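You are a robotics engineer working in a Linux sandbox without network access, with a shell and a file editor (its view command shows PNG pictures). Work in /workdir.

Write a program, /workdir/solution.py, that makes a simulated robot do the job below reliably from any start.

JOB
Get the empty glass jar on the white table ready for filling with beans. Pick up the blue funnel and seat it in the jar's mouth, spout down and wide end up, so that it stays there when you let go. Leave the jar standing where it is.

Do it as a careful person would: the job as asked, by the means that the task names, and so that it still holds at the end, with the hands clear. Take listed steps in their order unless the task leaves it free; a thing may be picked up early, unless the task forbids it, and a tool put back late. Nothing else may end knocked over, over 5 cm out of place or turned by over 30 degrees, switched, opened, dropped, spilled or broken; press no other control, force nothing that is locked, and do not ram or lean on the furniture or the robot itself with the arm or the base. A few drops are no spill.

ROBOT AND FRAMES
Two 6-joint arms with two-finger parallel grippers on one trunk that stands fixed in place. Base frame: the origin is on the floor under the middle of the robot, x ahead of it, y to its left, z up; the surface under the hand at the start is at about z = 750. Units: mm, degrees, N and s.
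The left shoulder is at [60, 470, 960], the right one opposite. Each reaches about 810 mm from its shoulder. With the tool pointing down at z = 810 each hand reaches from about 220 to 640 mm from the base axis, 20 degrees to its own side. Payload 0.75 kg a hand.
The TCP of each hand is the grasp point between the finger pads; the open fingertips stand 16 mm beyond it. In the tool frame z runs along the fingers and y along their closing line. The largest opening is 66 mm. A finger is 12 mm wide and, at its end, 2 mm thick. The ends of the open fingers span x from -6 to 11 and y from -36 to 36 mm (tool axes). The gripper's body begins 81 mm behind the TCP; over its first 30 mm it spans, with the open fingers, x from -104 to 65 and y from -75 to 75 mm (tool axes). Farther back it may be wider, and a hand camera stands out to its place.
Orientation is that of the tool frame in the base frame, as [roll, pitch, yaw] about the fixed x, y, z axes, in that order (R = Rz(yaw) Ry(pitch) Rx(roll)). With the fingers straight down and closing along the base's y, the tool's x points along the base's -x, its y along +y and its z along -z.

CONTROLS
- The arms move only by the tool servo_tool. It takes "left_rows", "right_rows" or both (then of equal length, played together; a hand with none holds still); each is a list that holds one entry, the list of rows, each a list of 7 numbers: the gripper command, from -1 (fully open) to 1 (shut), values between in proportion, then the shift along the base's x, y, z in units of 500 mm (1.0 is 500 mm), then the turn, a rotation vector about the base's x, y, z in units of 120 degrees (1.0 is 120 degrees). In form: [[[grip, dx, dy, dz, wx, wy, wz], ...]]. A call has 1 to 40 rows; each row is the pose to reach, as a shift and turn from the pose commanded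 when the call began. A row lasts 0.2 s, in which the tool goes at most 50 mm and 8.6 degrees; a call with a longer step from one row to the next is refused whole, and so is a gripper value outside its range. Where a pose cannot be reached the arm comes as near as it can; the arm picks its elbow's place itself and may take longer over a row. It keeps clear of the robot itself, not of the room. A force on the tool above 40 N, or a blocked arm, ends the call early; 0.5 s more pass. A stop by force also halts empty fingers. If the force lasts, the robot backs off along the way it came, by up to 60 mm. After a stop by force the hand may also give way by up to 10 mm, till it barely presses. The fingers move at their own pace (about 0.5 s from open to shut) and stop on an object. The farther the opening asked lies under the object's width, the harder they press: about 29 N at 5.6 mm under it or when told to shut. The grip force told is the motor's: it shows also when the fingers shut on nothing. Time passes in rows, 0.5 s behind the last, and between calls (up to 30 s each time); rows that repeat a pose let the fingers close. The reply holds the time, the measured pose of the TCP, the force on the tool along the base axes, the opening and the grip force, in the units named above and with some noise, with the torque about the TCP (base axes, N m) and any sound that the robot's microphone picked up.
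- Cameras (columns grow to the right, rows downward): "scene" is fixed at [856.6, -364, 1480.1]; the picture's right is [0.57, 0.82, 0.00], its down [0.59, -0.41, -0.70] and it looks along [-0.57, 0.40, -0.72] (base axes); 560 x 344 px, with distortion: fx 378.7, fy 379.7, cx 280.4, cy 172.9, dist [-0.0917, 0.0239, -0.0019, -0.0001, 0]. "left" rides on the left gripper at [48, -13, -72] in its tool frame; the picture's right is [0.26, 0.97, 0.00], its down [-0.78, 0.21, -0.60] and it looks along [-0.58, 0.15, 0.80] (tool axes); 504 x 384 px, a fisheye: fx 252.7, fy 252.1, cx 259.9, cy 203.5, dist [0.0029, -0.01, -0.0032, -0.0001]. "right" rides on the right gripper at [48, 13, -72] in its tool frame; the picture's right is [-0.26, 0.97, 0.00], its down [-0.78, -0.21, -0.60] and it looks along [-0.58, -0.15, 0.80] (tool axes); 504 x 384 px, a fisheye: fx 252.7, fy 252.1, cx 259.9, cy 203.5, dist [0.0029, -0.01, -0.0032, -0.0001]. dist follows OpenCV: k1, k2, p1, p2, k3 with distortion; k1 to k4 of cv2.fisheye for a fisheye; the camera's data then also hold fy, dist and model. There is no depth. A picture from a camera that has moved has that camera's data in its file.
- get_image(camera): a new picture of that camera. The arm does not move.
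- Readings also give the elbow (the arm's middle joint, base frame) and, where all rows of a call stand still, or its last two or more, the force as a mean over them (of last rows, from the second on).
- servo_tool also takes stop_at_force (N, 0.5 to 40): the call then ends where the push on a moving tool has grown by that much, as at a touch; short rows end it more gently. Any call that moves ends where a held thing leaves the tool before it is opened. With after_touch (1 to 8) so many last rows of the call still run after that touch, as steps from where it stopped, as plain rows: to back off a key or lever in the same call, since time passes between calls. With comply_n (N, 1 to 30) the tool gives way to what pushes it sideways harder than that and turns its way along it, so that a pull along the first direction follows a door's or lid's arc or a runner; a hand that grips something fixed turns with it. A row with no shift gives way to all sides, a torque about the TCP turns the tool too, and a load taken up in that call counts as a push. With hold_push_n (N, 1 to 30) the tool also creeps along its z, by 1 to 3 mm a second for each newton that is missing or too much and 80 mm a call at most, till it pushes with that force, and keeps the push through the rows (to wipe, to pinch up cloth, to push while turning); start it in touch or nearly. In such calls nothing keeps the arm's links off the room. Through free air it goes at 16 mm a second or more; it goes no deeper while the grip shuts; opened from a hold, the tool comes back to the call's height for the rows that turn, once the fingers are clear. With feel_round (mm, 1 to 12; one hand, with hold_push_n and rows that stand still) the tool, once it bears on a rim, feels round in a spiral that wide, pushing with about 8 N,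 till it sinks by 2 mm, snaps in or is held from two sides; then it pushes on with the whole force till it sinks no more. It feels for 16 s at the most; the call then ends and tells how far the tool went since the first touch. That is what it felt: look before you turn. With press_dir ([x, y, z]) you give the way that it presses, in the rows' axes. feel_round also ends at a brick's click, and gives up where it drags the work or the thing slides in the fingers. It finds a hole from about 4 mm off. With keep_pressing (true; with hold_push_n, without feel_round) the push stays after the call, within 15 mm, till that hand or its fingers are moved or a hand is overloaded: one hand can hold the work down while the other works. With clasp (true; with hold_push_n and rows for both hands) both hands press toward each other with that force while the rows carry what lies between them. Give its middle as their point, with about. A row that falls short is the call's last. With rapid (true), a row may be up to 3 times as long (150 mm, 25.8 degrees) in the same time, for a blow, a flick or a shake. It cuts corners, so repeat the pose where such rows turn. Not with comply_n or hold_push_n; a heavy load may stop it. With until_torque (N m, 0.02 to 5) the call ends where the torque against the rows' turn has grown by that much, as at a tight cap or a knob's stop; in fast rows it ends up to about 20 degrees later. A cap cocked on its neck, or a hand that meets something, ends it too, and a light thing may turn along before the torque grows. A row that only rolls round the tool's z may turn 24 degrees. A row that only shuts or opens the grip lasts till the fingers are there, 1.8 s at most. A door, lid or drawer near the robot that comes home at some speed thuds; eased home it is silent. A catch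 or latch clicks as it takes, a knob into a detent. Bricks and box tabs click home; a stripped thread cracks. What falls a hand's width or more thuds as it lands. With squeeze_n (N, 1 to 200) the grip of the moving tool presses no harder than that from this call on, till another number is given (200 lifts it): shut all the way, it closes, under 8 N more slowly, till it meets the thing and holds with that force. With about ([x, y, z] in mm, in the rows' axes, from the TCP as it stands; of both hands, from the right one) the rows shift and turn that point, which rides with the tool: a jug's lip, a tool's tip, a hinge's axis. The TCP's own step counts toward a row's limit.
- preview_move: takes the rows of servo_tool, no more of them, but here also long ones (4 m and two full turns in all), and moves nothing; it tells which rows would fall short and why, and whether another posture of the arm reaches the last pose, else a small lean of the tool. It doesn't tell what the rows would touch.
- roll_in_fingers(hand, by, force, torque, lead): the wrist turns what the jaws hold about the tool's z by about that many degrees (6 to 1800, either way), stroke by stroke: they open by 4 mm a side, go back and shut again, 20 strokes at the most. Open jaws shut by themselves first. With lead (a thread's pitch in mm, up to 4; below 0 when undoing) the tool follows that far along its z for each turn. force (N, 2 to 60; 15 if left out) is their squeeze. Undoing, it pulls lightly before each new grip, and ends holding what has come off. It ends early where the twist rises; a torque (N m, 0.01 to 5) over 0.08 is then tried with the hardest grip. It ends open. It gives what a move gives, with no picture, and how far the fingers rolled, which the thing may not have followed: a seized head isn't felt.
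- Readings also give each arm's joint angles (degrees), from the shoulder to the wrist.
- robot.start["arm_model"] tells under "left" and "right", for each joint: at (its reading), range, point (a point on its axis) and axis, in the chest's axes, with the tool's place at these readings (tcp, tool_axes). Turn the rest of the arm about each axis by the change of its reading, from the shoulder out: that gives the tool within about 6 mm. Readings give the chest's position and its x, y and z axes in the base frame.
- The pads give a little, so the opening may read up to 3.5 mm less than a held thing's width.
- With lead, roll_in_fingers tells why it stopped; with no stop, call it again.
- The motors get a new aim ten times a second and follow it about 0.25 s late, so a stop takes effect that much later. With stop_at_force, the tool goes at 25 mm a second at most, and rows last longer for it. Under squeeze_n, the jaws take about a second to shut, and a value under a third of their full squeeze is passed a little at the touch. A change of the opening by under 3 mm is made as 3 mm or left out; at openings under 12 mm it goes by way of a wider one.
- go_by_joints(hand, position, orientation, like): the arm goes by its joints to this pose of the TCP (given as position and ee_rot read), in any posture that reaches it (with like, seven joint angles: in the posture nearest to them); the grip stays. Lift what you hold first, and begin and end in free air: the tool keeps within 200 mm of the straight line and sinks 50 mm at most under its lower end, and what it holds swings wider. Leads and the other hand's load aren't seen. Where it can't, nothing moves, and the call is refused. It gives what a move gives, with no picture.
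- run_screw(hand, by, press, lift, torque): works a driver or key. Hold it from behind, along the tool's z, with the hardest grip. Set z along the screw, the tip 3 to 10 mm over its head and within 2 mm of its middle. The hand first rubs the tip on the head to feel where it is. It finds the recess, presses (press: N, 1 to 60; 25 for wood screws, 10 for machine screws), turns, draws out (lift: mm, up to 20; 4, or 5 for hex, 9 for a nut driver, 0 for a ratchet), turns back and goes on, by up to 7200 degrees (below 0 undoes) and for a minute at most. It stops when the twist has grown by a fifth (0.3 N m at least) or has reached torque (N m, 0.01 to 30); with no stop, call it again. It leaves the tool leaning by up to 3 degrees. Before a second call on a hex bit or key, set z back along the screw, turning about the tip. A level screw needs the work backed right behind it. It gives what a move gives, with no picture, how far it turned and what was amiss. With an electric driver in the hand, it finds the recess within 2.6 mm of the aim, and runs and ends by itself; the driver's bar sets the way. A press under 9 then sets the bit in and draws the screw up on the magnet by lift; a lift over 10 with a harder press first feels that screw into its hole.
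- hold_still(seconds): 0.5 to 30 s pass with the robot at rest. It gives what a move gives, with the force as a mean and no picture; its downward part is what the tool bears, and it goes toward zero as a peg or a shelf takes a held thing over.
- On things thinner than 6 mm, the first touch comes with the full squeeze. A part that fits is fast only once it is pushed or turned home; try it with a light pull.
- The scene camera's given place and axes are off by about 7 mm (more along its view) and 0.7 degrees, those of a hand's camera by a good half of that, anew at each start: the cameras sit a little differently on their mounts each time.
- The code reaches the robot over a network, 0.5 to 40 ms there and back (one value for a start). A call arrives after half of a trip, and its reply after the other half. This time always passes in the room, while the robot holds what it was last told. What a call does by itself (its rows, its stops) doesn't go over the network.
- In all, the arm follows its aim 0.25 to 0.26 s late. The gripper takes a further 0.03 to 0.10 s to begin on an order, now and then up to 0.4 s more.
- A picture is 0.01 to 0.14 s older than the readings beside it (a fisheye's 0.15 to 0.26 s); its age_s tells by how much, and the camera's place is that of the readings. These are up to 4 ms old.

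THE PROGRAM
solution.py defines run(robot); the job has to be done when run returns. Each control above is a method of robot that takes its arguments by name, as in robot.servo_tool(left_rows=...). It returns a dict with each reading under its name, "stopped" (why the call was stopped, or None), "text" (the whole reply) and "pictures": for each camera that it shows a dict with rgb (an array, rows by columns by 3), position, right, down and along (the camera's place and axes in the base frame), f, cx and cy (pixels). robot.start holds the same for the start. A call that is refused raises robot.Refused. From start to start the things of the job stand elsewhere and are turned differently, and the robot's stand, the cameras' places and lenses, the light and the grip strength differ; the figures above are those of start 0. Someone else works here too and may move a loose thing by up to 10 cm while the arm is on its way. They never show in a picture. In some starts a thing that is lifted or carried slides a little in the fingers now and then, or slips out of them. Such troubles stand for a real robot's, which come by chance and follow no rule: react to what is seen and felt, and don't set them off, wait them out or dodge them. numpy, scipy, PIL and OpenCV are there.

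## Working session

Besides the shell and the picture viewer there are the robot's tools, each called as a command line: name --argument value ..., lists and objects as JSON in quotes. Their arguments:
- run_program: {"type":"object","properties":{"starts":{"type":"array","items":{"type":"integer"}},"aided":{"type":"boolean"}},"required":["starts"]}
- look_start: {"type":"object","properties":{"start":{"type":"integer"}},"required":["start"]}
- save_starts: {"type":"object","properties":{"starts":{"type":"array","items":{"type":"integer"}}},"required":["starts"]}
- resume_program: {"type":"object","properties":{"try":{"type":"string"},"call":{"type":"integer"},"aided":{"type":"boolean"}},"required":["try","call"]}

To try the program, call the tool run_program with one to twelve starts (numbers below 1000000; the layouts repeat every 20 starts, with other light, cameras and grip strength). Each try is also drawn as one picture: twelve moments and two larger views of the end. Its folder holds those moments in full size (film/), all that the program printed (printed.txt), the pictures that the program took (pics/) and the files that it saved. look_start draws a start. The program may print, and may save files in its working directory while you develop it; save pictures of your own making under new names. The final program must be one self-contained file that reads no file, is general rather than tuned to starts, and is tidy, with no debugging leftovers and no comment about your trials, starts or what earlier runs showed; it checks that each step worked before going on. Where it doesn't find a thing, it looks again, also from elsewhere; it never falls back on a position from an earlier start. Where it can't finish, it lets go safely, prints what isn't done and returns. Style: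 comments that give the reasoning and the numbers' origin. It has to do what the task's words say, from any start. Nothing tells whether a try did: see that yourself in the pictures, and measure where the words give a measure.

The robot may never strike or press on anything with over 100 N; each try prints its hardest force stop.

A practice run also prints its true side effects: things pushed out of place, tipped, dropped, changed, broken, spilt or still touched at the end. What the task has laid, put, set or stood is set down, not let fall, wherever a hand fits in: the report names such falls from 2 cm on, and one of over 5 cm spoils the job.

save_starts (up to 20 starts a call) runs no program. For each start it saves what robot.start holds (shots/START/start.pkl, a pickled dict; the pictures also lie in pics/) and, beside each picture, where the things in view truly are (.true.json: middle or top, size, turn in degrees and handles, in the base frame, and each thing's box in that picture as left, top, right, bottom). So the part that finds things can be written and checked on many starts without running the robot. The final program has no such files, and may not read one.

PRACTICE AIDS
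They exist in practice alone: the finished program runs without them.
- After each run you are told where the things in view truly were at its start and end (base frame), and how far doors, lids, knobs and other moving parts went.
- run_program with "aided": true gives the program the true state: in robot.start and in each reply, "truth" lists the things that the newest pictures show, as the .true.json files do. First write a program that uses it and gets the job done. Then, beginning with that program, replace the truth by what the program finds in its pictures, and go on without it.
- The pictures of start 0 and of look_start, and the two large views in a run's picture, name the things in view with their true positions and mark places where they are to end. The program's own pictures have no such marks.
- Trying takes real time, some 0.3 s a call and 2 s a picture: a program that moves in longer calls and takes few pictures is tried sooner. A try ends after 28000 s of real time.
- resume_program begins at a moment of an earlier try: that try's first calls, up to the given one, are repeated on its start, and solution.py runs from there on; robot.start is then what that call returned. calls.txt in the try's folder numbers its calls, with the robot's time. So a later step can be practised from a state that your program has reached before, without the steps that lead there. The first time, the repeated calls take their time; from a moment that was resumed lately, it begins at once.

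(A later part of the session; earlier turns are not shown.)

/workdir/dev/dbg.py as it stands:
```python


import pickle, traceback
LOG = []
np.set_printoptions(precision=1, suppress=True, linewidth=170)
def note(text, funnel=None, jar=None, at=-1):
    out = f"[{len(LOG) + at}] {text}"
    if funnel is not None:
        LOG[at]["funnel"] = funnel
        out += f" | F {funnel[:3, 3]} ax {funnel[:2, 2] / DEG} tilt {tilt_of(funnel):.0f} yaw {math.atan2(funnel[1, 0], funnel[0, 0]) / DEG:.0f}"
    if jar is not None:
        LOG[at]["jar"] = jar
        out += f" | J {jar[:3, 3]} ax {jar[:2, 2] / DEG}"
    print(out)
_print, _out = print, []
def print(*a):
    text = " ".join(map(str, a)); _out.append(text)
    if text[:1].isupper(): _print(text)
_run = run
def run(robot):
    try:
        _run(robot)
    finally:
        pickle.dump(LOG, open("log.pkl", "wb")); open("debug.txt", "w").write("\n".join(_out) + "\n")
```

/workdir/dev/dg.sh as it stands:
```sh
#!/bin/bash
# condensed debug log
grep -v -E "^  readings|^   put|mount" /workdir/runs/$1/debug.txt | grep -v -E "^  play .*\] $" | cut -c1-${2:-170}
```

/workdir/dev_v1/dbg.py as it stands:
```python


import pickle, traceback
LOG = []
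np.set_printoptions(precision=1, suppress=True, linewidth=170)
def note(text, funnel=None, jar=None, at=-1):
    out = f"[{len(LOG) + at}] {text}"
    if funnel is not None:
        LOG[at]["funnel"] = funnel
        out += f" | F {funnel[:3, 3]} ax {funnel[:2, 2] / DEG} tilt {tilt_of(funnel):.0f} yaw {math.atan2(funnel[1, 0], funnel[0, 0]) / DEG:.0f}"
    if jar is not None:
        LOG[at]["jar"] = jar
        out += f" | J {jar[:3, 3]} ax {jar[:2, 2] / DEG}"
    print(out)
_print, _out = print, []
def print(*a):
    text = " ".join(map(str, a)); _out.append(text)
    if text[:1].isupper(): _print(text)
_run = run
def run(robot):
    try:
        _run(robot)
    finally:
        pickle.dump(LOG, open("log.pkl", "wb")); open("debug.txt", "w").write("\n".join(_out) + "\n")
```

```bash
cd /workdir/dev; cut -c1-200 ../runs/014_start21/debug.txt | grep -v "find jar" | head -44; echo; ./dg.sh 016_start19 190 | head -24; python show.py 014_start21:0,3,5,8,9,10
```

```text
Keys ['arm_model', 'pictures', 'chest position'] []
  mount left [ 41.2  -9.4 -68.2] 251 307
  mount right [ 45.   12.2 -65.5] 217 247
  readings []
  readings []
  readings [(0.8, 0.07, 63, 789), (0.75, 0.07, 63, 791), (0.74, 0.07, 63, 790), (0.72, 0.07, 59, 799), (0.72, 0.06, 58, 800), (0.72, 0.06, 59, 799), (0.43, 0.04, 40, 811), (0.43, 0.04, 41, 811)]
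[2] survey | F [646.2 -10.5 788.8] ax [ 48.7 -15.9] tilt 63 yaw -122 | J [ 407.1 -174.1  862. ] ax [-0.1 -0. ]
  options [('left', 'direct', inf), ('right', 'direct', inf), ('left', 'lay', 6.77)]
  options [('left', 'direct', inf), ('right', 'direct', inf), ('left', 'lay', 6.77)]
  play right t 81.1 n 19 miss [-1.2  1.7  6.6] w 65.7 F [11.6, 1.3, 5.8] q [ 0 -9 98  0 93  0] 
  play left t 85.6 n 19 miss [ -0.5   0.7 -12. ] w 66.1 F [-11.8, 16.0, 1.5] q [-52  46  62  42  40 -59] 
  play left t 87.5 n 5 miss [-1.2  1.4  1.2] w 66.1 F [0.2, -3.1, 4.4] q [-52  54  68  58  30 -79] 
  readings [(0.58, 0.17, 54, 801), (0.57, 0.17, 55, 801), (0.55, 0.17, 55, 801)]
[3] first look | F [656.6 -26.9 800.9] ax [ 40.4 -23.2] tilt 54 yaw 49
  options [('left', 'direct', inf), ('right', 'direct', inf)]
Looking again: no grasp of the funnel is within reach
  mount right [ 45.1  12.2 -65.4] 196 257
  readings []
  readings [(0.59, 0.05, 59, 800), (0.55, 0.05, 56, 801)]
[6] survey | F [660.8 -27.2 799.9] ax [ 42.5 -24.9] tilt 59 yaw -132 | J [ 407.1 -174.2  862. ] ax [-0.1 -0. ]
  options [('left', 'direct', inf), ('right', 'direct', inf)]
  readings []
  play left t 95.2 n 6 miss [ 0.7  0.3 -9.4] w 66.1 F [0.2, 1.1, -9.2] q [-52  45  63  41  39 -58] 
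  play left t 99.8 n 19 miss [ 2.5 -0.6 27.7] w 66.1 F [13.0, -0.3, 5.5] q [  1 -10  95  -1  94  -1] 
  mount right [ 45.1  12.3 -65.4] 197 259
  readings []
  readings []
  readings []
  play left t 106.5 n 12 miss [-1.5 -3.5 -8.2] w 66.1 F [-8.5, 13.8, -5.6] q [-57  24  68   1  89 -58] 
  play left t 107.4 n 1 miss [-0.2 -0.6 -3.1] w 66.1 F [1.3, -2.3, -7.6] q [-57  23  67   0  90 -57] 
  readings [(0.64, 0.19, 6, 830), (0.61, 0.18, 4, 834)]
[11] survey | F [582.8 -29.8 830.3] ax [ 3.9 -4.8] tilt 6 yaw 145 | J [ 379.  -174.9  848.6] ax [-1.3 -2.9]
  options [('left', 'direct', 4.16), ('left', 'stand', 5.63), ('right', 'direct', 2.87), ('right', 'stand', 3.87)]
  options [('left', 'direct', 4.16), ('left', 'stand', 5.63), ('right', 'direct', 2.87), ('right', 'stand', 3.87)]
  play left t 115.8 n 12 miss [ 0.4  1.1 11.4] w 66.1 F [13.0, -0.3, 4.3] q [ 2 -9 97 -2 93  2] 
  play right t 119.6 n 15 miss [ -1.4   2.6 -17. ] w 65.7 F [-15.5, -14.1, -1.2] q [ 41  46  55 -15  48  53] 
  play right t 120.5 n 1 miss [-0.4 -1.3 -5.9] w 65.7 F [16.4, 15.7, 0.3] q [ 40  46  60 -15  43  53] 
  play right t 121.5 n 1 miss [ 0.4 -0.2 -0.8] w 65.7 F [-2.1, -3.1, -7.6] q [ 40  46  59 -15  44  54] 
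  mount right [ 45.1  12.4 -65.4] 222 374
  readings [(0.81, 0.24, 62, 800), (0.73, 0.22, 59, 804), (0.57, 0.17, 64, 801), (0.57, 0.17, 65, 799)]
[13] first look | F [650.4 -16.9 799.9] ax [ 47.6 -17.2] tilt 62 yaw -124
  options [('left', 'direct', inf), ('right', 'direct', inf), ('left', 'lay', 7.28)]
  play right t 124.1 n 2 miss [ 0.8  1.7 -1.4] w 65.7 F [-2.0, -1.9, -9.1] q [ 40  45  55 -14  49  52] 
  play right t 127.9 n 15 miss [ 1.3  1.7 25.4] w 65.7 F [11.3, 0.8, 5.8] q [ -2 -10  95   2  94  -1] 

Keys ['arm_model', 'pictures', 'chest position'] []
  find jar None None 0.32
  find jar None None 0.32
  find jar None None 0.32
  find jar [ 371.8 -283.4  862.1] [0. 0.] 0.46
[3] survey | F [ 447.2 -195.4  801.5] ax [-16.5 -46. ] tilt 59 yaw 163 | J [ 371.8 -283.4  862.1] ax [0. 0.]
  options [('left', 'direct', inf), ('right', 'direct', 5.67), ('right', 'stand', 7.11)]
  options [('left', 'direct', inf), ('right', 'direct', 5.67), ('right', 'stand', 7.11)]
  find jar [ 379.5 -267.5  866.6] [ 1.4 -2.2] 0.56
[6] first look | F [ 449.7 -180.7  801.1] ax [-17.7 -47.9] tilt 63 yaw 143
  options [('left', 'direct', inf), ('right', 'direct', inf)]
Looking again: no grasp of the funnel is within reach
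  find jar [ 371.9 -283.2  862. ] [-0.  0.] 0.38
[8] survey | F [ 444.1 -197.2  795.7] ax [-18.2 -47.2] tilt 62 yaw 143 | J [ 371.9 -283.2  862. ] ax [-0.  0.]
  options [('left', 'direct', inf), ('right', 'direct', 4.85), ('right', 'stand', 6.29)]
  options [('left', 'direct', inf), ('right', 'direct', 4.85), ('right', 'stand', 6.29)]
  find jar [ 375.  -268.7  861.2] [ 2.4 -1.3] 0.35
[11] first look | F [ 446.8 -183.9  793. ] ax [-17.4 -46.8] tilt 61 yaw 141
  options [('left', 'direct', inf), ('right', 'direct', 4.06), ('right', 'stand', 5.5)]
[13] close in 80 match 0.92 moved [2.1 1.4] | F [ 446.1 -184.9  794.8] ax [-18.6 -46.8] tilt 61 yaw 140
[14] close in 42 match 0.90 moved [2.5 0.4] | F [ 446.1 -187.1  793.6] ax [-18.3 -46.8] tilt 61 yaw 140
[15] close in 0 match 0.96 moved [4.8 0.6] | F [ 448.8 -183.2  794.4] ax [-18.7 -46.8] tilt 62 yaw 140
[16] close in 0 match 0.97 moved [4.6 3. ] | F [ 450.4 -180.5  797.8] ax [-17.9 -45.5] tilt 59 yaw 139
[17] close in 0 match 0.97 moved [3.8 3.6] | F [ 451.2 -177.7  800.2] ax [-16.7 -44. ] tilt 55 yaw 137
```

View /workdir/v/z.png

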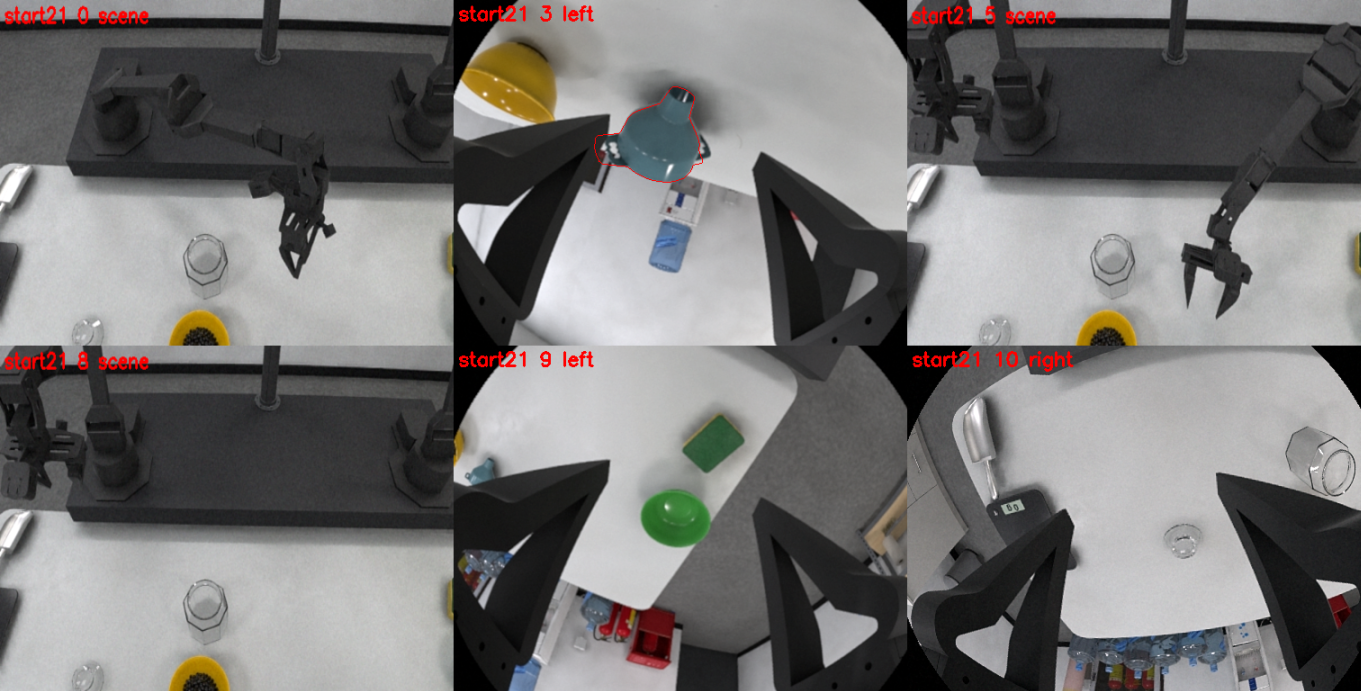

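```bash
cd /workdir/dev; ls -la; cat build.sh; wc -l p*.py
```

```text
total 248
drwxr-xr-x 2 agent agent  4096 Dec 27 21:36 .
drwxr-xr-x 9 agent agent  4096 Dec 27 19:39 ..
-rw-r--r-- 1 agent agent  2244 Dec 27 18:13 base.py
-rwxr-xr-x 1 agent agent   300 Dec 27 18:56 build.sh
-rw-r--r-- 1 agent agent  1253 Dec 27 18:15 cam.py
-rw-r--r-- 1 agent agent   820 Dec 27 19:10 dbg.py
-rwxr-xr-x 1 agent agent   150 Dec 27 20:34 dg.sh
-rw-r--r-- 1 agent agent   964 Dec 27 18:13 e1.py
-rw-r--r-- 1 agent agent  1318 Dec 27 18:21 e2.py
-rw-r--r-- 1 agent agent  3320 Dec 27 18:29 e3.py
-rw-r--r-- 1 agent agent  2961 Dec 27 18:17 fun.py
-rw-r--r-- 1 agent agent  1552 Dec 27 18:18 jar.py
-rw-r--r-- 1 agent agent  1148 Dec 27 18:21 kin.py
-rw-r--r-- 1 agent agent  2753 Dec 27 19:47 p0_head.py
-rw-r--r-- 1 agent agent  6619 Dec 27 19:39 p1_view.py
-rw-r--r-- 1 agent agent 10967 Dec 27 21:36 p2_funnel.py
-rw-r--r-- 1 agent agent  7298 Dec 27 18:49 p3_jar.py
-rw-r--r-- 1 agent agent 11383 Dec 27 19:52 p4_arm.py
-rw-r--r-- 1 agent agent 10504 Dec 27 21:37 p5_plan.py
-rw-r--r-- 1 agent agent 16281 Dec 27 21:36 p6_job.py
-rw-r--r-- 1 agent agent  1705 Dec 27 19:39 show.py
-rw-r--r-- 1 agent agent  1187 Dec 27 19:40 t_all.py
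-rw-r--r-- 1 agent agent   704 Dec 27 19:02 t_bore.py
-rw-r--r-- 1 agent agent   869 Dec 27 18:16 t_col.py
-rw-r--r-- 1 agent agent  1525 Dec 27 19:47 t_cov.py
-rw-r--r-- 1 agent agent  2554 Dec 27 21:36 t_cov2.py
-rw-r--r-- 1 agent agent   700 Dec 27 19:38 t_cover.py
-rw-r--r-- 1 agent agent   984 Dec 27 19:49 t_dbg.py
-rw-r--r-- 1 agent agent   482 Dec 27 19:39 t_find.py
-rw-r--r-- 1 agent agent   743 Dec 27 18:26 t_fing.py
-rw-r--r-- 1 agent agent  2539 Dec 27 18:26 t_fing2.py
-rw-r--r-- 1 agent agent   558 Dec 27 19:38 t_force.py
-rw-r--r-- 1 agent agent  1148 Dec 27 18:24 t_fr.py
-rw-r--r-- 1 agent agent  1889 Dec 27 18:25 t_fr2.py
-rw-r--r-- 1 agent agent  1648 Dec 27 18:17 t_fun.py
-rw-r--r-- 1 agent agent   661 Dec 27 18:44 t_fun3.py
-rw-r--r-- 1 agent agent   722 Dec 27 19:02 t_held.py
-rw-r--r-- 1 agent agent   752 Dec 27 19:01 t_hole.py
-rw-r--r-- 1 agent agent  2093 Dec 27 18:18 t_jar.py
-rw-r--r-- 1 agent agent  2042 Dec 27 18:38 t_jar2.py
-rw-r--r-- 1 agent agent   871 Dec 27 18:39 t_jar3.py
-rw-r--r-- 1 agent agent   941 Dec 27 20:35 t_m.py
-rw-r--r-- 1 agent agent   549 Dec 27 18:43 t_mask.py
-rw-r--r-- 1 agent agent   582 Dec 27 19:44 t_mount.py
-rw-r--r-- 1 agent agent   773 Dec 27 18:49 t_plan.py
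-rw-r--r-- 1 agent agent  1034 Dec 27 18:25 t_plat.py
-rw-r--r-- 1 agent agent  1284 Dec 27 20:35 t_prof.py
-rw-r--r-- 1 agent agent  1116 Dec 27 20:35 t_res.py
-rw-r--r-- 1 agent agent   397 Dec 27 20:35 t_track.py
-rw-r--r-- 1 agent agent  1165 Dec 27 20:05 x_drop.py
-rw-r--r-- 1 agent agent   899 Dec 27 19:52 x_resume.py
#!/bin/bash
cd /workdir/dev
if [ "$1" = final ]; then cat p[0-6]_*.py | grep -v '# DEBUG$' > ../solution.py; else cat p[0-6]_*.py dbg.py $1 > ../solution.py; fi
python -m pyflakes ../solution.py 2>/dev/null; python -c "import ast;ast.parse(open('/workdir/solution.py').read())"; wc -l ../solution.py
   90 p0_head.py
  125 p1_view.py
  204 p2_funnel.py
  131 p3_jar.py
  212 p4_arm.py
  180 p5_plan.py
  331 p6_job.py
 1273 total
```

```bash
cd /workdir/dev; cat p0*.py p1*.py p2*.py
```

```text
"""Seat the blue funnel in the mouth of the glass jar.

Units are mm and radians; angles written as numbers are in degrees.  A pose is a 4 x 4 matrix.
"""
import itertools
import math

import cv2
import numpy as np
from scipy.ndimage import binary_fill_holes, gaussian_filter, map_coordinates
from scipy.optimize import least_squares
from scipy.spatial import cKDTree
from scipy.spatial.transform import Rotation

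DEG = math.pi / 180
UP = np.array([0.0, 0.0, 1.0])
TABLE_Z = 750.0
JAR_HEIGHT, JAR_RADIUS = 112.0, 55.0
SEAT_HEIGHT = 30.0      # the funnel's rim over the jar's, when its cone rests in the mouth
SEAT_Z = TABLE_Z + JAR_HEIGHT + SEAT_HEIGHT
CARRY_Z = TABLE_Z + JAR_HEIGHT + 25     # the carried funnel stays above this: the jar is the tallest thing
TRAVEL_Z = SEAT_Z + 45                  # and a travelling hand above this, clear of a funnel in the jar


# ------------------------------------------------------------------------------------ geometry

def unit(v):
    v = np.asarray(v, float)
    return v / (np.linalg.norm(v, axis=-1, keepdims=True) + 1e-12)


def turn(vector):
    """Rotation matrix of a rotation vector."""
    return cv2.Rodrigues(np.asarray(vector, float))[0]


def turn_vector(matrix):
    return Rotation.from_matrix(matrix).as_rotvec()


def swing(a, b):
    """The smallest rotation that takes direction a to direction b."""
    return turn(unit(np.cross(a, b)) * angle(a, b))


def angle(a, b):
    return math.atan2(np.linalg.norm(np.cross(a, b)), np.dot(a, b))


def pose(axes, origin):
    matrix = np.eye(4)
    matrix[:3, :3], matrix[:3, 3] = axes, origin
    return matrix


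def place(frame, points):
    return np.asarray(points, float) @ frame[:3, :3].T + frame[:3, 3]


def shifted(frames, shift):
    """A pose, or a stack of them, moved without turning."""
    frames = np.array(frames)
    frames[..., :3, 3] += shift
    return frames


def nudged(frame, x):
    """The frame shifted by x[:3] (mm) and turned about its origin by x[3:] (degrees)."""
    return pose(turn(x[3:] * DEG) @ frame[:3, :3], frame[:3, 3] + x[:3])


def gap(a, b):
    """Shift and rotation vector from pose a to pose b."""
    return b[:3, 3] - a[:3, 3], turn_vector(b[:3, :3] @ a[:3, :3].T)


def turned(frames, frame):
    """The angle (degrees) between a pose, or each of a stack, and another."""
    return np.arccos(np.clip(((frames[..., :3, :3] * frame[:3, :3]).sum((-1, -2)) - 1) / 2, -1, 1)) / DEG


def apart(a, b):
    """Distance (mm) and angle (degrees) between two poses."""
    return np.linalg.norm(b[:3, 3] - a[:3, 3]), turned(a, b)


def ring(radius, z, count):
    a = np.arange(count) * 2 * math.pi / count
    return np.column_stack([radius * np.cos(a), radius * np.sin(a), np.full(count, float(z))])


# ------------------------------------------------------------------------------------ pictures

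class View:
    """A picture with its camera.  Colours are divided by the table's white, which takes out
    the brightness and the colour cast."""

    def __init__(self, picture):
        u, _, vt = np.linalg.svd(np.column_stack([picture[k] for k in ("right", "down", "along")]))
        self.axes = u @ vt
        self.origin = np.array(picture["position"], float)
        self.focal = np.array([picture["f"], picture.get("fy", picture["f"])])
        self.centre = np.array([picture["cx"], picture["cy"]])
        self.dist = np.array(picture.get("dist", np.zeros(5)), float)
        self.fisheye = picture.get("model") == "fisheye"
        rgb = np.asarray(picture["rgb"], np.float32)
        light = rgb.sum(2)
        white = (light >= np.percentile(light, 60)) & (rgb.min(2) > 0.7 * rgb.max(2))
        self.rgb = rgb / np.median(rgb[white] if white.any() else rgb.reshape(-1, 3) + 1, 0)
        self.size = np.array(light.shape[::-1])
        # Against the table's white the funnel reads about (0.29, 0.43, 0.48), while greys read alike
        # in all three.  The threshold is half of the funnel's lead of green and blue over red; in
        # deeper blues, such as water bottles, blue leads green by more.
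        red, green, blue = np.moveaxis(cv2.GaussianBlur(self.rgb, (0, 0), 0.8), -1, 0)
        self.blue = (((green + blue) / 2 - red > 0.075) & (blue > green - 0.02)
                     & (cv2.GaussianBlur(green - red - (blue - green), (0, 0), 1.5) > 0))
        self.dark = (self.rgb.max(2) < 0.45) & ~self.blue
        self.covered = np.zeros_like(self.dark)     # where the camera's own fingers may be

    def project(self, points):
        x, y, z = np.moveaxis((np.asarray(points, float) - self.origin) @ self.axes, -1, 0)
        k = self.dist
        if self.fisheye:
            r = np.hypot(x, y) + 1e-9
            t = np.minimum(np.arctan2(r, z), 1.5)
            s = t * np.polyval([*k[3::-1], 1], t * t) / r
            return np.stack([x * s, y * s], -1) * self.focal + self.centre
        x, y = x / np.maximum(z, 1), y / np.maximum(z, 1)
        r2 = np.minimum(x * x + y * y, 2)
        s = np.polyval([k[4], k[1], k[0], 1], r2)
        return np.stack([x * s + 2 * k[2] * x * y + k[3] * (r2 + 2 * x * x),
                         y * s + 2 * k[3] * x * y + k[2] * (r2 + 2 * y * y)],
                        -1) * self.focal + self.centre

    def rays(self, pixels):
        p = (np.asarray(pixels, float).reshape(-1, 2) - self.centre) / self.focal
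        if self.fisheye:
            t = r = np.linalg.norm(p, axis=1) + 1e-9
            for _ in range(8):
                t = r / np.polyval([*self.dist[3::-1], 1], t * t)
            rays = np.column_stack([p * (np.sin(t) / r)[:, None], np.cos(t)])
        else:
            p = cv2.undistortPoints(p[:, None], np.eye(3), self.dist)[:, 0]
            rays = unit(np.column_stack([p, np.ones(len(p))]))
        return rays @ self.axes.T

    def on_level(self, pixels, z):
        """Where the rays of these pixels come down to height z."""
        rays = self.rays(pixels)
        return self.origin + rays * ((z - self.origin[2]) / np.minimum(rays[:, 2:], -1e-3))

    def outline(self, mask, gap_width=0, contours=cv2.RETR_EXTERNAL):
        """Sub-pixel points of a region's edge, where the colour is half-way to that of the ground.
        Where a finger borders on it, the edge is not its own.  Edges that face the region again
        within gap_width pixels belong to holes and highlights, and are left out too."""
        image = cv2.GaussianBlur(self.rgb, (0, 0), 0.6)
        steps = np.arange(-3, 4.01, 0.25)
        found = [np.zeros((0, 2))]
        for contour in cv2.findContours(mask.astype(np.uint8), contours, cv2.CHAIN_APPROX_NONE)[0]:
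            points = contour[:, 0].astype(float)
            if len(points) < 20:
                continue
            outward = unit(np.roll(points, -3, 0) - np.roll(points, 3, 0))[:, ::-1] * [-1, 1]
            probes = points[:, None] + steps[:, None] * outward[:, None]
            across = np.stack([sample(image[..., i], probes) for i in range(3)], -1)
            inner = across[:, :3].mean(1, keepdims=True)
            step = across[:, -3:].mean(1, keepdims=True) - inner
            contrast = np.linalg.norm(step, axis=-1)
            half_way = steps[0] + 0.25 * ((((across - inner) * unit(step)).sum(-1) < contrast / 2).sum(1) - 0.5)
            beyond = points[:, None] + np.arange(3, gap_width)[:, None] * outward[:, None]
            clear = ((contrast[:, 0] > 0.15) & self.shows(probes[:, -1])
                     & (sample(self.covered * 1.0, probes[:, -1]) == 0) & (sample(mask * 1.0, beyond).sum(1) < 1))
            found.append((points + half_way[:, None] * outward)[clear])
        return np.vstack(found)

    def pixel_size(self, point):
        """What a pixel spans (mm) at this point."""
        return np.linalg.norm(point - self.origin) / self.focal[0]

    def shows(self, pixels):
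        inside = ((pixels > 2) & (pixels < self.size - 3)).all(-1)
        if self.fisheye:        # its corners are black from about 60 degrees off the axis
            inside &= np.linalg.norm((pixels - self.centre) / self.focal, axis=-1) < 57 * DEG
        return inside


def sample(image, pixels):
    return map_coordinates(image, [pixels[..., 1], pixels[..., 0]], order=1)


class Outline:
    """Edge pixels, laid on a flat picture plane that faces them, where convex solids have
    convex silhouettes."""

    def __init__(self, view, pixels):
        rays = view.rays(pixels)
        self.origin, self.scale = view.origin, view.focal[0]
        self.axes = swing(UP, unit(rays.mean(0)))
        self.points = self.flat(rays)

    def flat(self, rays):
        rays = rays @ self.axes
        return self.scale * rays[..., :2] / np.maximum(rays[..., 2:], 0.2 * np.abs(rays).max(-1)[..., None])

    def misses(self, solids, frame, join=np.min):
        """Signed distance (pixels) of each edge point from the silhouette of the convex solids:
        from that of all together, or with np.max from the part that they have in common."""
        distances = []
        for solid in solids:
            corners = self.flat(place(frame, solid) - self.origin)
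            hull = corners[cv2.convexHull(corners.astype(np.float32), returnPoints=False)[:, 0]]
            normals = unit(np.roll(hull, -1, 0) - hull)[:, ::-1] * [1, -1]
            distances.append((self.points @ normals.T - (normals * hull).sum(1)).max(1))
        return join(distances, 0)


# ------------------------------------------------------------------------------------ the funnel
# Its frame: origin in the middle of the rim, z out of the wide end, x toward the smaller tab.
# The shape is measured from close pictures.

FUNNEL_PROFILE = [(43.5, 0.0), (38.8, -26.2), (15.7, -51.2), (11.7, -72.0)]     # (radius, z)
FUNNEL_RADIUS, FUNNEL_HEIGHT = FUNNEL_PROFILE[0][0], -FUNNEL_PROFILE[-1][1]
TAB_CORNERS = [[(-36, 23.3), (-60.8, 19.2), (-63.3, 16.2), (-65.7, 4)],         # (x, half width)
               [(36, 22.2), (51.1, 18.8), (53.6, 15.8), (55.6, 4)]]
FUNNEL_SOLIDS = ([np.vstack([ring(*a, 48), ring(*b, 48)])
                  for a, b in zip(FUNNEL_PROFILE, FUNNEL_PROFILE[1:])]
                 + [np.array([(x, side * y, z) for x, y in tab for side in (-1, 1) for z in (0, -1.5)])
                    for tab in TAB_CORNERS])
FUNNEL_POINTS = np.vstack(FUNNEL_SOLIDS)
FUNNEL_CORNERS = np.vstack([ring(*FUNNEL_PROFILE[i], count) for i, count in ((0, 20), (1, 20), (3, 10))]
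                           + [solid[::2] for solid in FUNNEL_SOLIDS[3:]])       # a coarse hull
HOLES = [np.array([*itertools.product((-63, -42), (-17, 17), [0])]),        # in the tabs and the spout
         np.array([*itertools.product((42, 53), (-13, 13), [0])]), ring(9, -FUNNEL_HEIGHT, 16)]
# Looking in, the table shows through where the rim, the throat and the spout's end all leave it free.
BORE = [ring(39.9, 0, 48), ring(14.3, -51.7, 32), ring(10.2, -FUNNEL_HEIGHT, 32)]


def poses_tilted(tilts, rolls, yaws=range(0, 360, 15), height=None):
    """The funnel tilted, rolled about its axis and turned by these angles in all combinations,
    with its rim's middle at this height, or else touching the table."""
    angles = list(itertools.product(yaws, tilts, rolls))
    frames = np.tile(np.eye(4), (len(angles), 1, 1))
    frames[:, :3, :3] = Rotation.from_euler("ZYZ", angles, degrees=True).as_matrix()
    frames[:, 2, 3] = height or TABLE_Z - (frames[:, 2, :3] @ FUNNEL_POINTS.T).min(1)
    return frames


# It can rest on its spout, on its rim, or on its side, where the line from the spout's end to the
# cone's edge is level.  Leaning on something, it can have any tilt, but that is less likely.
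LYING_TILT = math.atan2(*np.subtract(FUNNEL_PROFILE[1], FUNNEL_PROFILE[3])[::-1]) / DEG
ROLLS = range(0, 360, 20)
POSE_KINDS = [(1.0, poses_tilted([0], [0])), (1.0, poses_tilted([180], [0])),      # (likelihood, poses)
              (1.0, poses_tilted([LYING_TILT], ROLLS)), (0.75, poses_tilted([30, 90, 115, 140, 160], ROLLS))]
SEATED_KIND = (1.0, poses_tilted([0, 15, 30], ROLLS, range(0, 360, 45), SEAT_Z))


def tilt_of(frame):
    return angle(frame[:3, 2], UP) / DEG


def lowest(funnel):
    return place(funnel, FUNNEL_POINTS)[:, 2].min()


def silhouette(view, solids, frame):
    mask = np.zeros(view.blue.shape, np.uint8)
    for solid in solids:
        corners = np.round(view.project(place(frame, solid)) * 8).astype(np.int32)
        cv2.fillConvexPoly(mask, cv2.convexHull(corners), 1, cv2.LINE_8, 3)
    return mask > 0


def grown(mask, pixels):
    return cv2.dilate(mask.astype(np.uint8), np.ones((2 * round(pixels) + 1,) * 2)) > 0


def funnel_outline(view, blob, middle):
    edge = view.outline(blob, 16 / view.pixel_size(middle))     # the tabs' holes are 14 mm wide
    return Outline(view, edge[::len(edge) // 200 + 1]) if len(edge) >= 30 else None


def bore_outline(view, frame):
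    """The edge of the light patch in the spout, if one shows through the wide end.  It tells the
    tilt far better than the rim does."""
    if angle(view.origin - frame[:3, 3], frame[:3, 2]) > 60 * DEG:
        return None
    inside = silhouette(view, FUNNEL_SOLIDS[:3], frame)
    near = grown(silhouette(view, BORE[2:], frame), 8 / view.pixel_size(frame[:3, 3])) & inside
    count, labels = cv2.connectedComponents((view.rgb[..., 0] > 0.55).astype(np.uint8))
    total, within = (np.bincount(part.ravel(), minlength=count) for part in (labels, labels[near]))
    patch = labels == np.argmax(within * (within > 0.8 * total))
    if not 60 < patch.sum() < near.sum():
        return None
    edge = view.outline(grown(patch, 6) & ~patch, contours=cv2.RETR_LIST)
    return Outline(view, edge) if len(edge) >= 20 else None


def fit_funnel(outline, guess, trust, bore=None, reach=6.0, start=None):
    """The pose near the guess whose silhouette runs through the outline.  trust holds what leaving
    the guess costs per mm and per degree, as pixels of one edge point; it settles what the outline
    leaves open.  Edge points farther off than reach hardly count."""

    def misses(x, scale):
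        frame = nudged(guess, x)
        miss = np.r_[outline.misses(FUNNEL_SOLIDS, frame), bore.misses(BORE, frame, np.max) if bore else []]
        return np.r_[np.sign(miss) * scale * np.sqrt(np.log1p((miss / scale) ** 2)), x * trust]

    shift, spin = gap(guess, guess if start is None else start)
    x = np.r_[shift, spin / DEG]
    for scale in (reach, 1.0):
        x = least_squares(misses, x, args=(scale,), max_nfev=15, xtol=1e-3, ftol=1e-3).x
    return nudged(guess, x)


def overlap(view, blob, frame):
    """Agreement of a blue region with the funnel in this pose, 1 at best.  Fingers may hide it,
    the spout's inside is not blue, and a tab is half hole."""
    body = silhouette(view, FUNNEL_SOLIDS[:3], frame)
    tabs = silhouette(view, FUNNEL_SOLIDS[3:], frame) & ~body
    bare = ~binary_fill_holes(blob | view.covered)
    wrong = np.sum(blob & ~body & ~tabs) + np.sum(body & bare) + 0.4 * np.sum(tabs & bare)
    return 1 - wrong / max(blob.sum(), 1)


def funnel_match(view, blob, outline, frame):
    """The share of the outline that lies on the silhouette, lessened where the areas disagree."""
    near = max(1.0, 0.8 / view.pixel_size(frame[:3, 3]))
    on_line = np.mean(np.exp(-(outline.misses(FUNNEL_SOLIDS, frame) / near) ** 2 / 2))
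    return on_line * np.clip(overlap(view, blob, frame), 0, 1)


def track_funnel(view, guess, trust):
    """The funnel's pose near a guess, and how well it matches the picture."""
    expected = silhouette(view, FUNNEL_SOLIDS, guess)
    _, labels = cv2.connectedComponents(view.blue.astype(np.uint8))
    blob = view.blue & np.isin(labels, labels[expected & view.blue])
    blob &= grown(expected, min(60, 30 / view.pixel_size(guess[:3, 3])))
    frame, match = guess, 0.0
    for reach in (6.0, 2.0):        # the first fit tells where the holes are
        outline = funnel_outline(view, blob | silhouette(view, HOLES, frame), guess[:3, 3])
        if outline is not None:
            frame = fit_funnel(outline, guess, trust, bore_outline(view, frame), reach, frame)
            match = funnel_match(view, blob, outline, frame)
    return frame, match


def blue_blobs(view):
    """Blue regions that have about the funnel's size, if they lie on the table within reach."""
    count, labels = cv2.connectedComponents(grown(view.blue, 2).astype(np.uint8))
    for label in range(1, count):
        blob = view.blue & (labels == label)
        pixel = np.argwhere(blob).mean(0)[::-1]
        spot = view.on_level(pixel, TABLE_Z + 45)[0]
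        area = blob.sum() * view.pixel_size(spot) ** 2      # a whole funnel shows 4000 to 7000 mm2
        if 100 < spot[0] < 950 and abs(spot[1]) < 900 and 1500 < area < 20000:
            outline = funnel_outline(view, blob, spot)
            if outline is not None:
                yield blob, outline, pixel


def likeliest(view, outline, pixel, frames, count):
    """Of these poses at their own heights, the few that are likeliest for an outline.  Each is laid
    on it by how far its silhouette reaches in each direction, with shift and size left free."""
    frames = np.array(frames)
    middles = frames[:, :3, 3] - 20 * frames[:, :3, 2]      # about the middle of its silhouette
    ray = view.rays(pixel)[0]
    depths = (middles[:, 2:] - view.origin[2]) / ray[2]
    frames[:, :3, 3] += view.origin + depths * ray - middles
    corners = FUNNEL_CORNERS @ np.swapaxes(frames[:, :3, :3], 1, 2) + frames[:, None, :3, 3]
    ways = ring(1, 0, 24)[:, :2]
    reach = (outline.points @ ways.T).max(0)
    reaches = (outline.flat(corners - view.origin).astype(np.float32) @ ways.T.astype(np.float32)).max(1)
    shifts = (reach - reaches) @ ways / 12
    sizes = reach.mean() / reaches.mean(1, keepdims=True)
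    misses = np.abs(sizes * reaches + shifts @ ways.T - reach).mean(1) / reach.mean() + (sizes[:, 0] - 1) ** 2
    frames[:, :3, 3] += depths * shifts @ outline.axes[:, :2].T / outline.scale
    chosen = []
    for _ in range(count):
        chosen.append(frames[np.argmin(misses)])
        misses[turned(frames, chosen[-1]) < 37] = np.inf
    return chosen


def read_blob(view, blob, outline, guess):
    """Fit the funnel to a blue region.  A fit counts for less the farther it has to leave the
    height and the tilt that it began with."""
    tilting = 0.1 if 20 < tilt_of(guess) < 170 else 0.25 if view.fisheye else 0.5
    frame = fit_funnel(outline, guess, [0.02, 0.02, 0.15 if view.fisheye else 0.3, tilting, tilting, 0.03], reach=4)
    strayed = ((tilt_of(frame) - tilt_of(guess)) / 25) ** 2 + ((frame[2, 3] - guess[2, 3]) / 45) ** 2
    return funnel_match(view, blob, outline, frame) * math.exp(-strayed / 2), frame


def over_jar(view, pixel, jar):
    """Whether a funnel that shows at this pixel may be sitting in the jar."""
    return jar is not None and np.linalg.norm(view.on_level(pixel, SEAT_Z - 10)[0, :2] - jar[:2, 3]) < 70


def find_funnel(view, others=(), jar=None):
    """The funnel's pose in this view, or None.  One silhouette can fit a standing and a lying
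    funnel alike, so other views of it help to choose."""
    readings = []
    for blob, outline, pixel in blue_blobs(view):
        for likelihood, frames in POSE_KINDS + [SEATED_KIND] * int(over_jar(view, pixel, jar)):
            for guess in likeliest(view, outline, pixel, frames, 2 if len(frames) < 50 else 6):
                match, frame = read_blob(view, blob, outline, guess)
                readings += [(match * likelihood, frame)] * int(match > 0.5)
    readings = sorted(readings, key=lambda reading: -reading[0])[:8]
    scores = np.array([match for match, _ in readings])
    for other in others:
        seconds = np.zeros(len(readings))
        for blob, outline, pixel in blue_blobs(other):
            for i, (_, frame) in enumerate(readings):
                guess = likeliest(other, outline, pixel, [frame], 1)[0]
                if np.linalg.norm(gap(frame, guess)[0]) < 80:
                    match, second = read_blob(other, blob, outline, guess)
                    seconds[i] = max(seconds[i], match * (angle(frame[:3, 2], second[:3, 2]) < 20 * DEG))
        scores *= 0.3 + seconds
    print("  readings", [(round(float(m), 2), round(float(s), 2), round(tilt_of(f)), round(f[2, 3])) for (m, f), s in zip(readings, scores)])  # DEBUG
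    return readings[np.argmax(scores)][1] if readings else None
```

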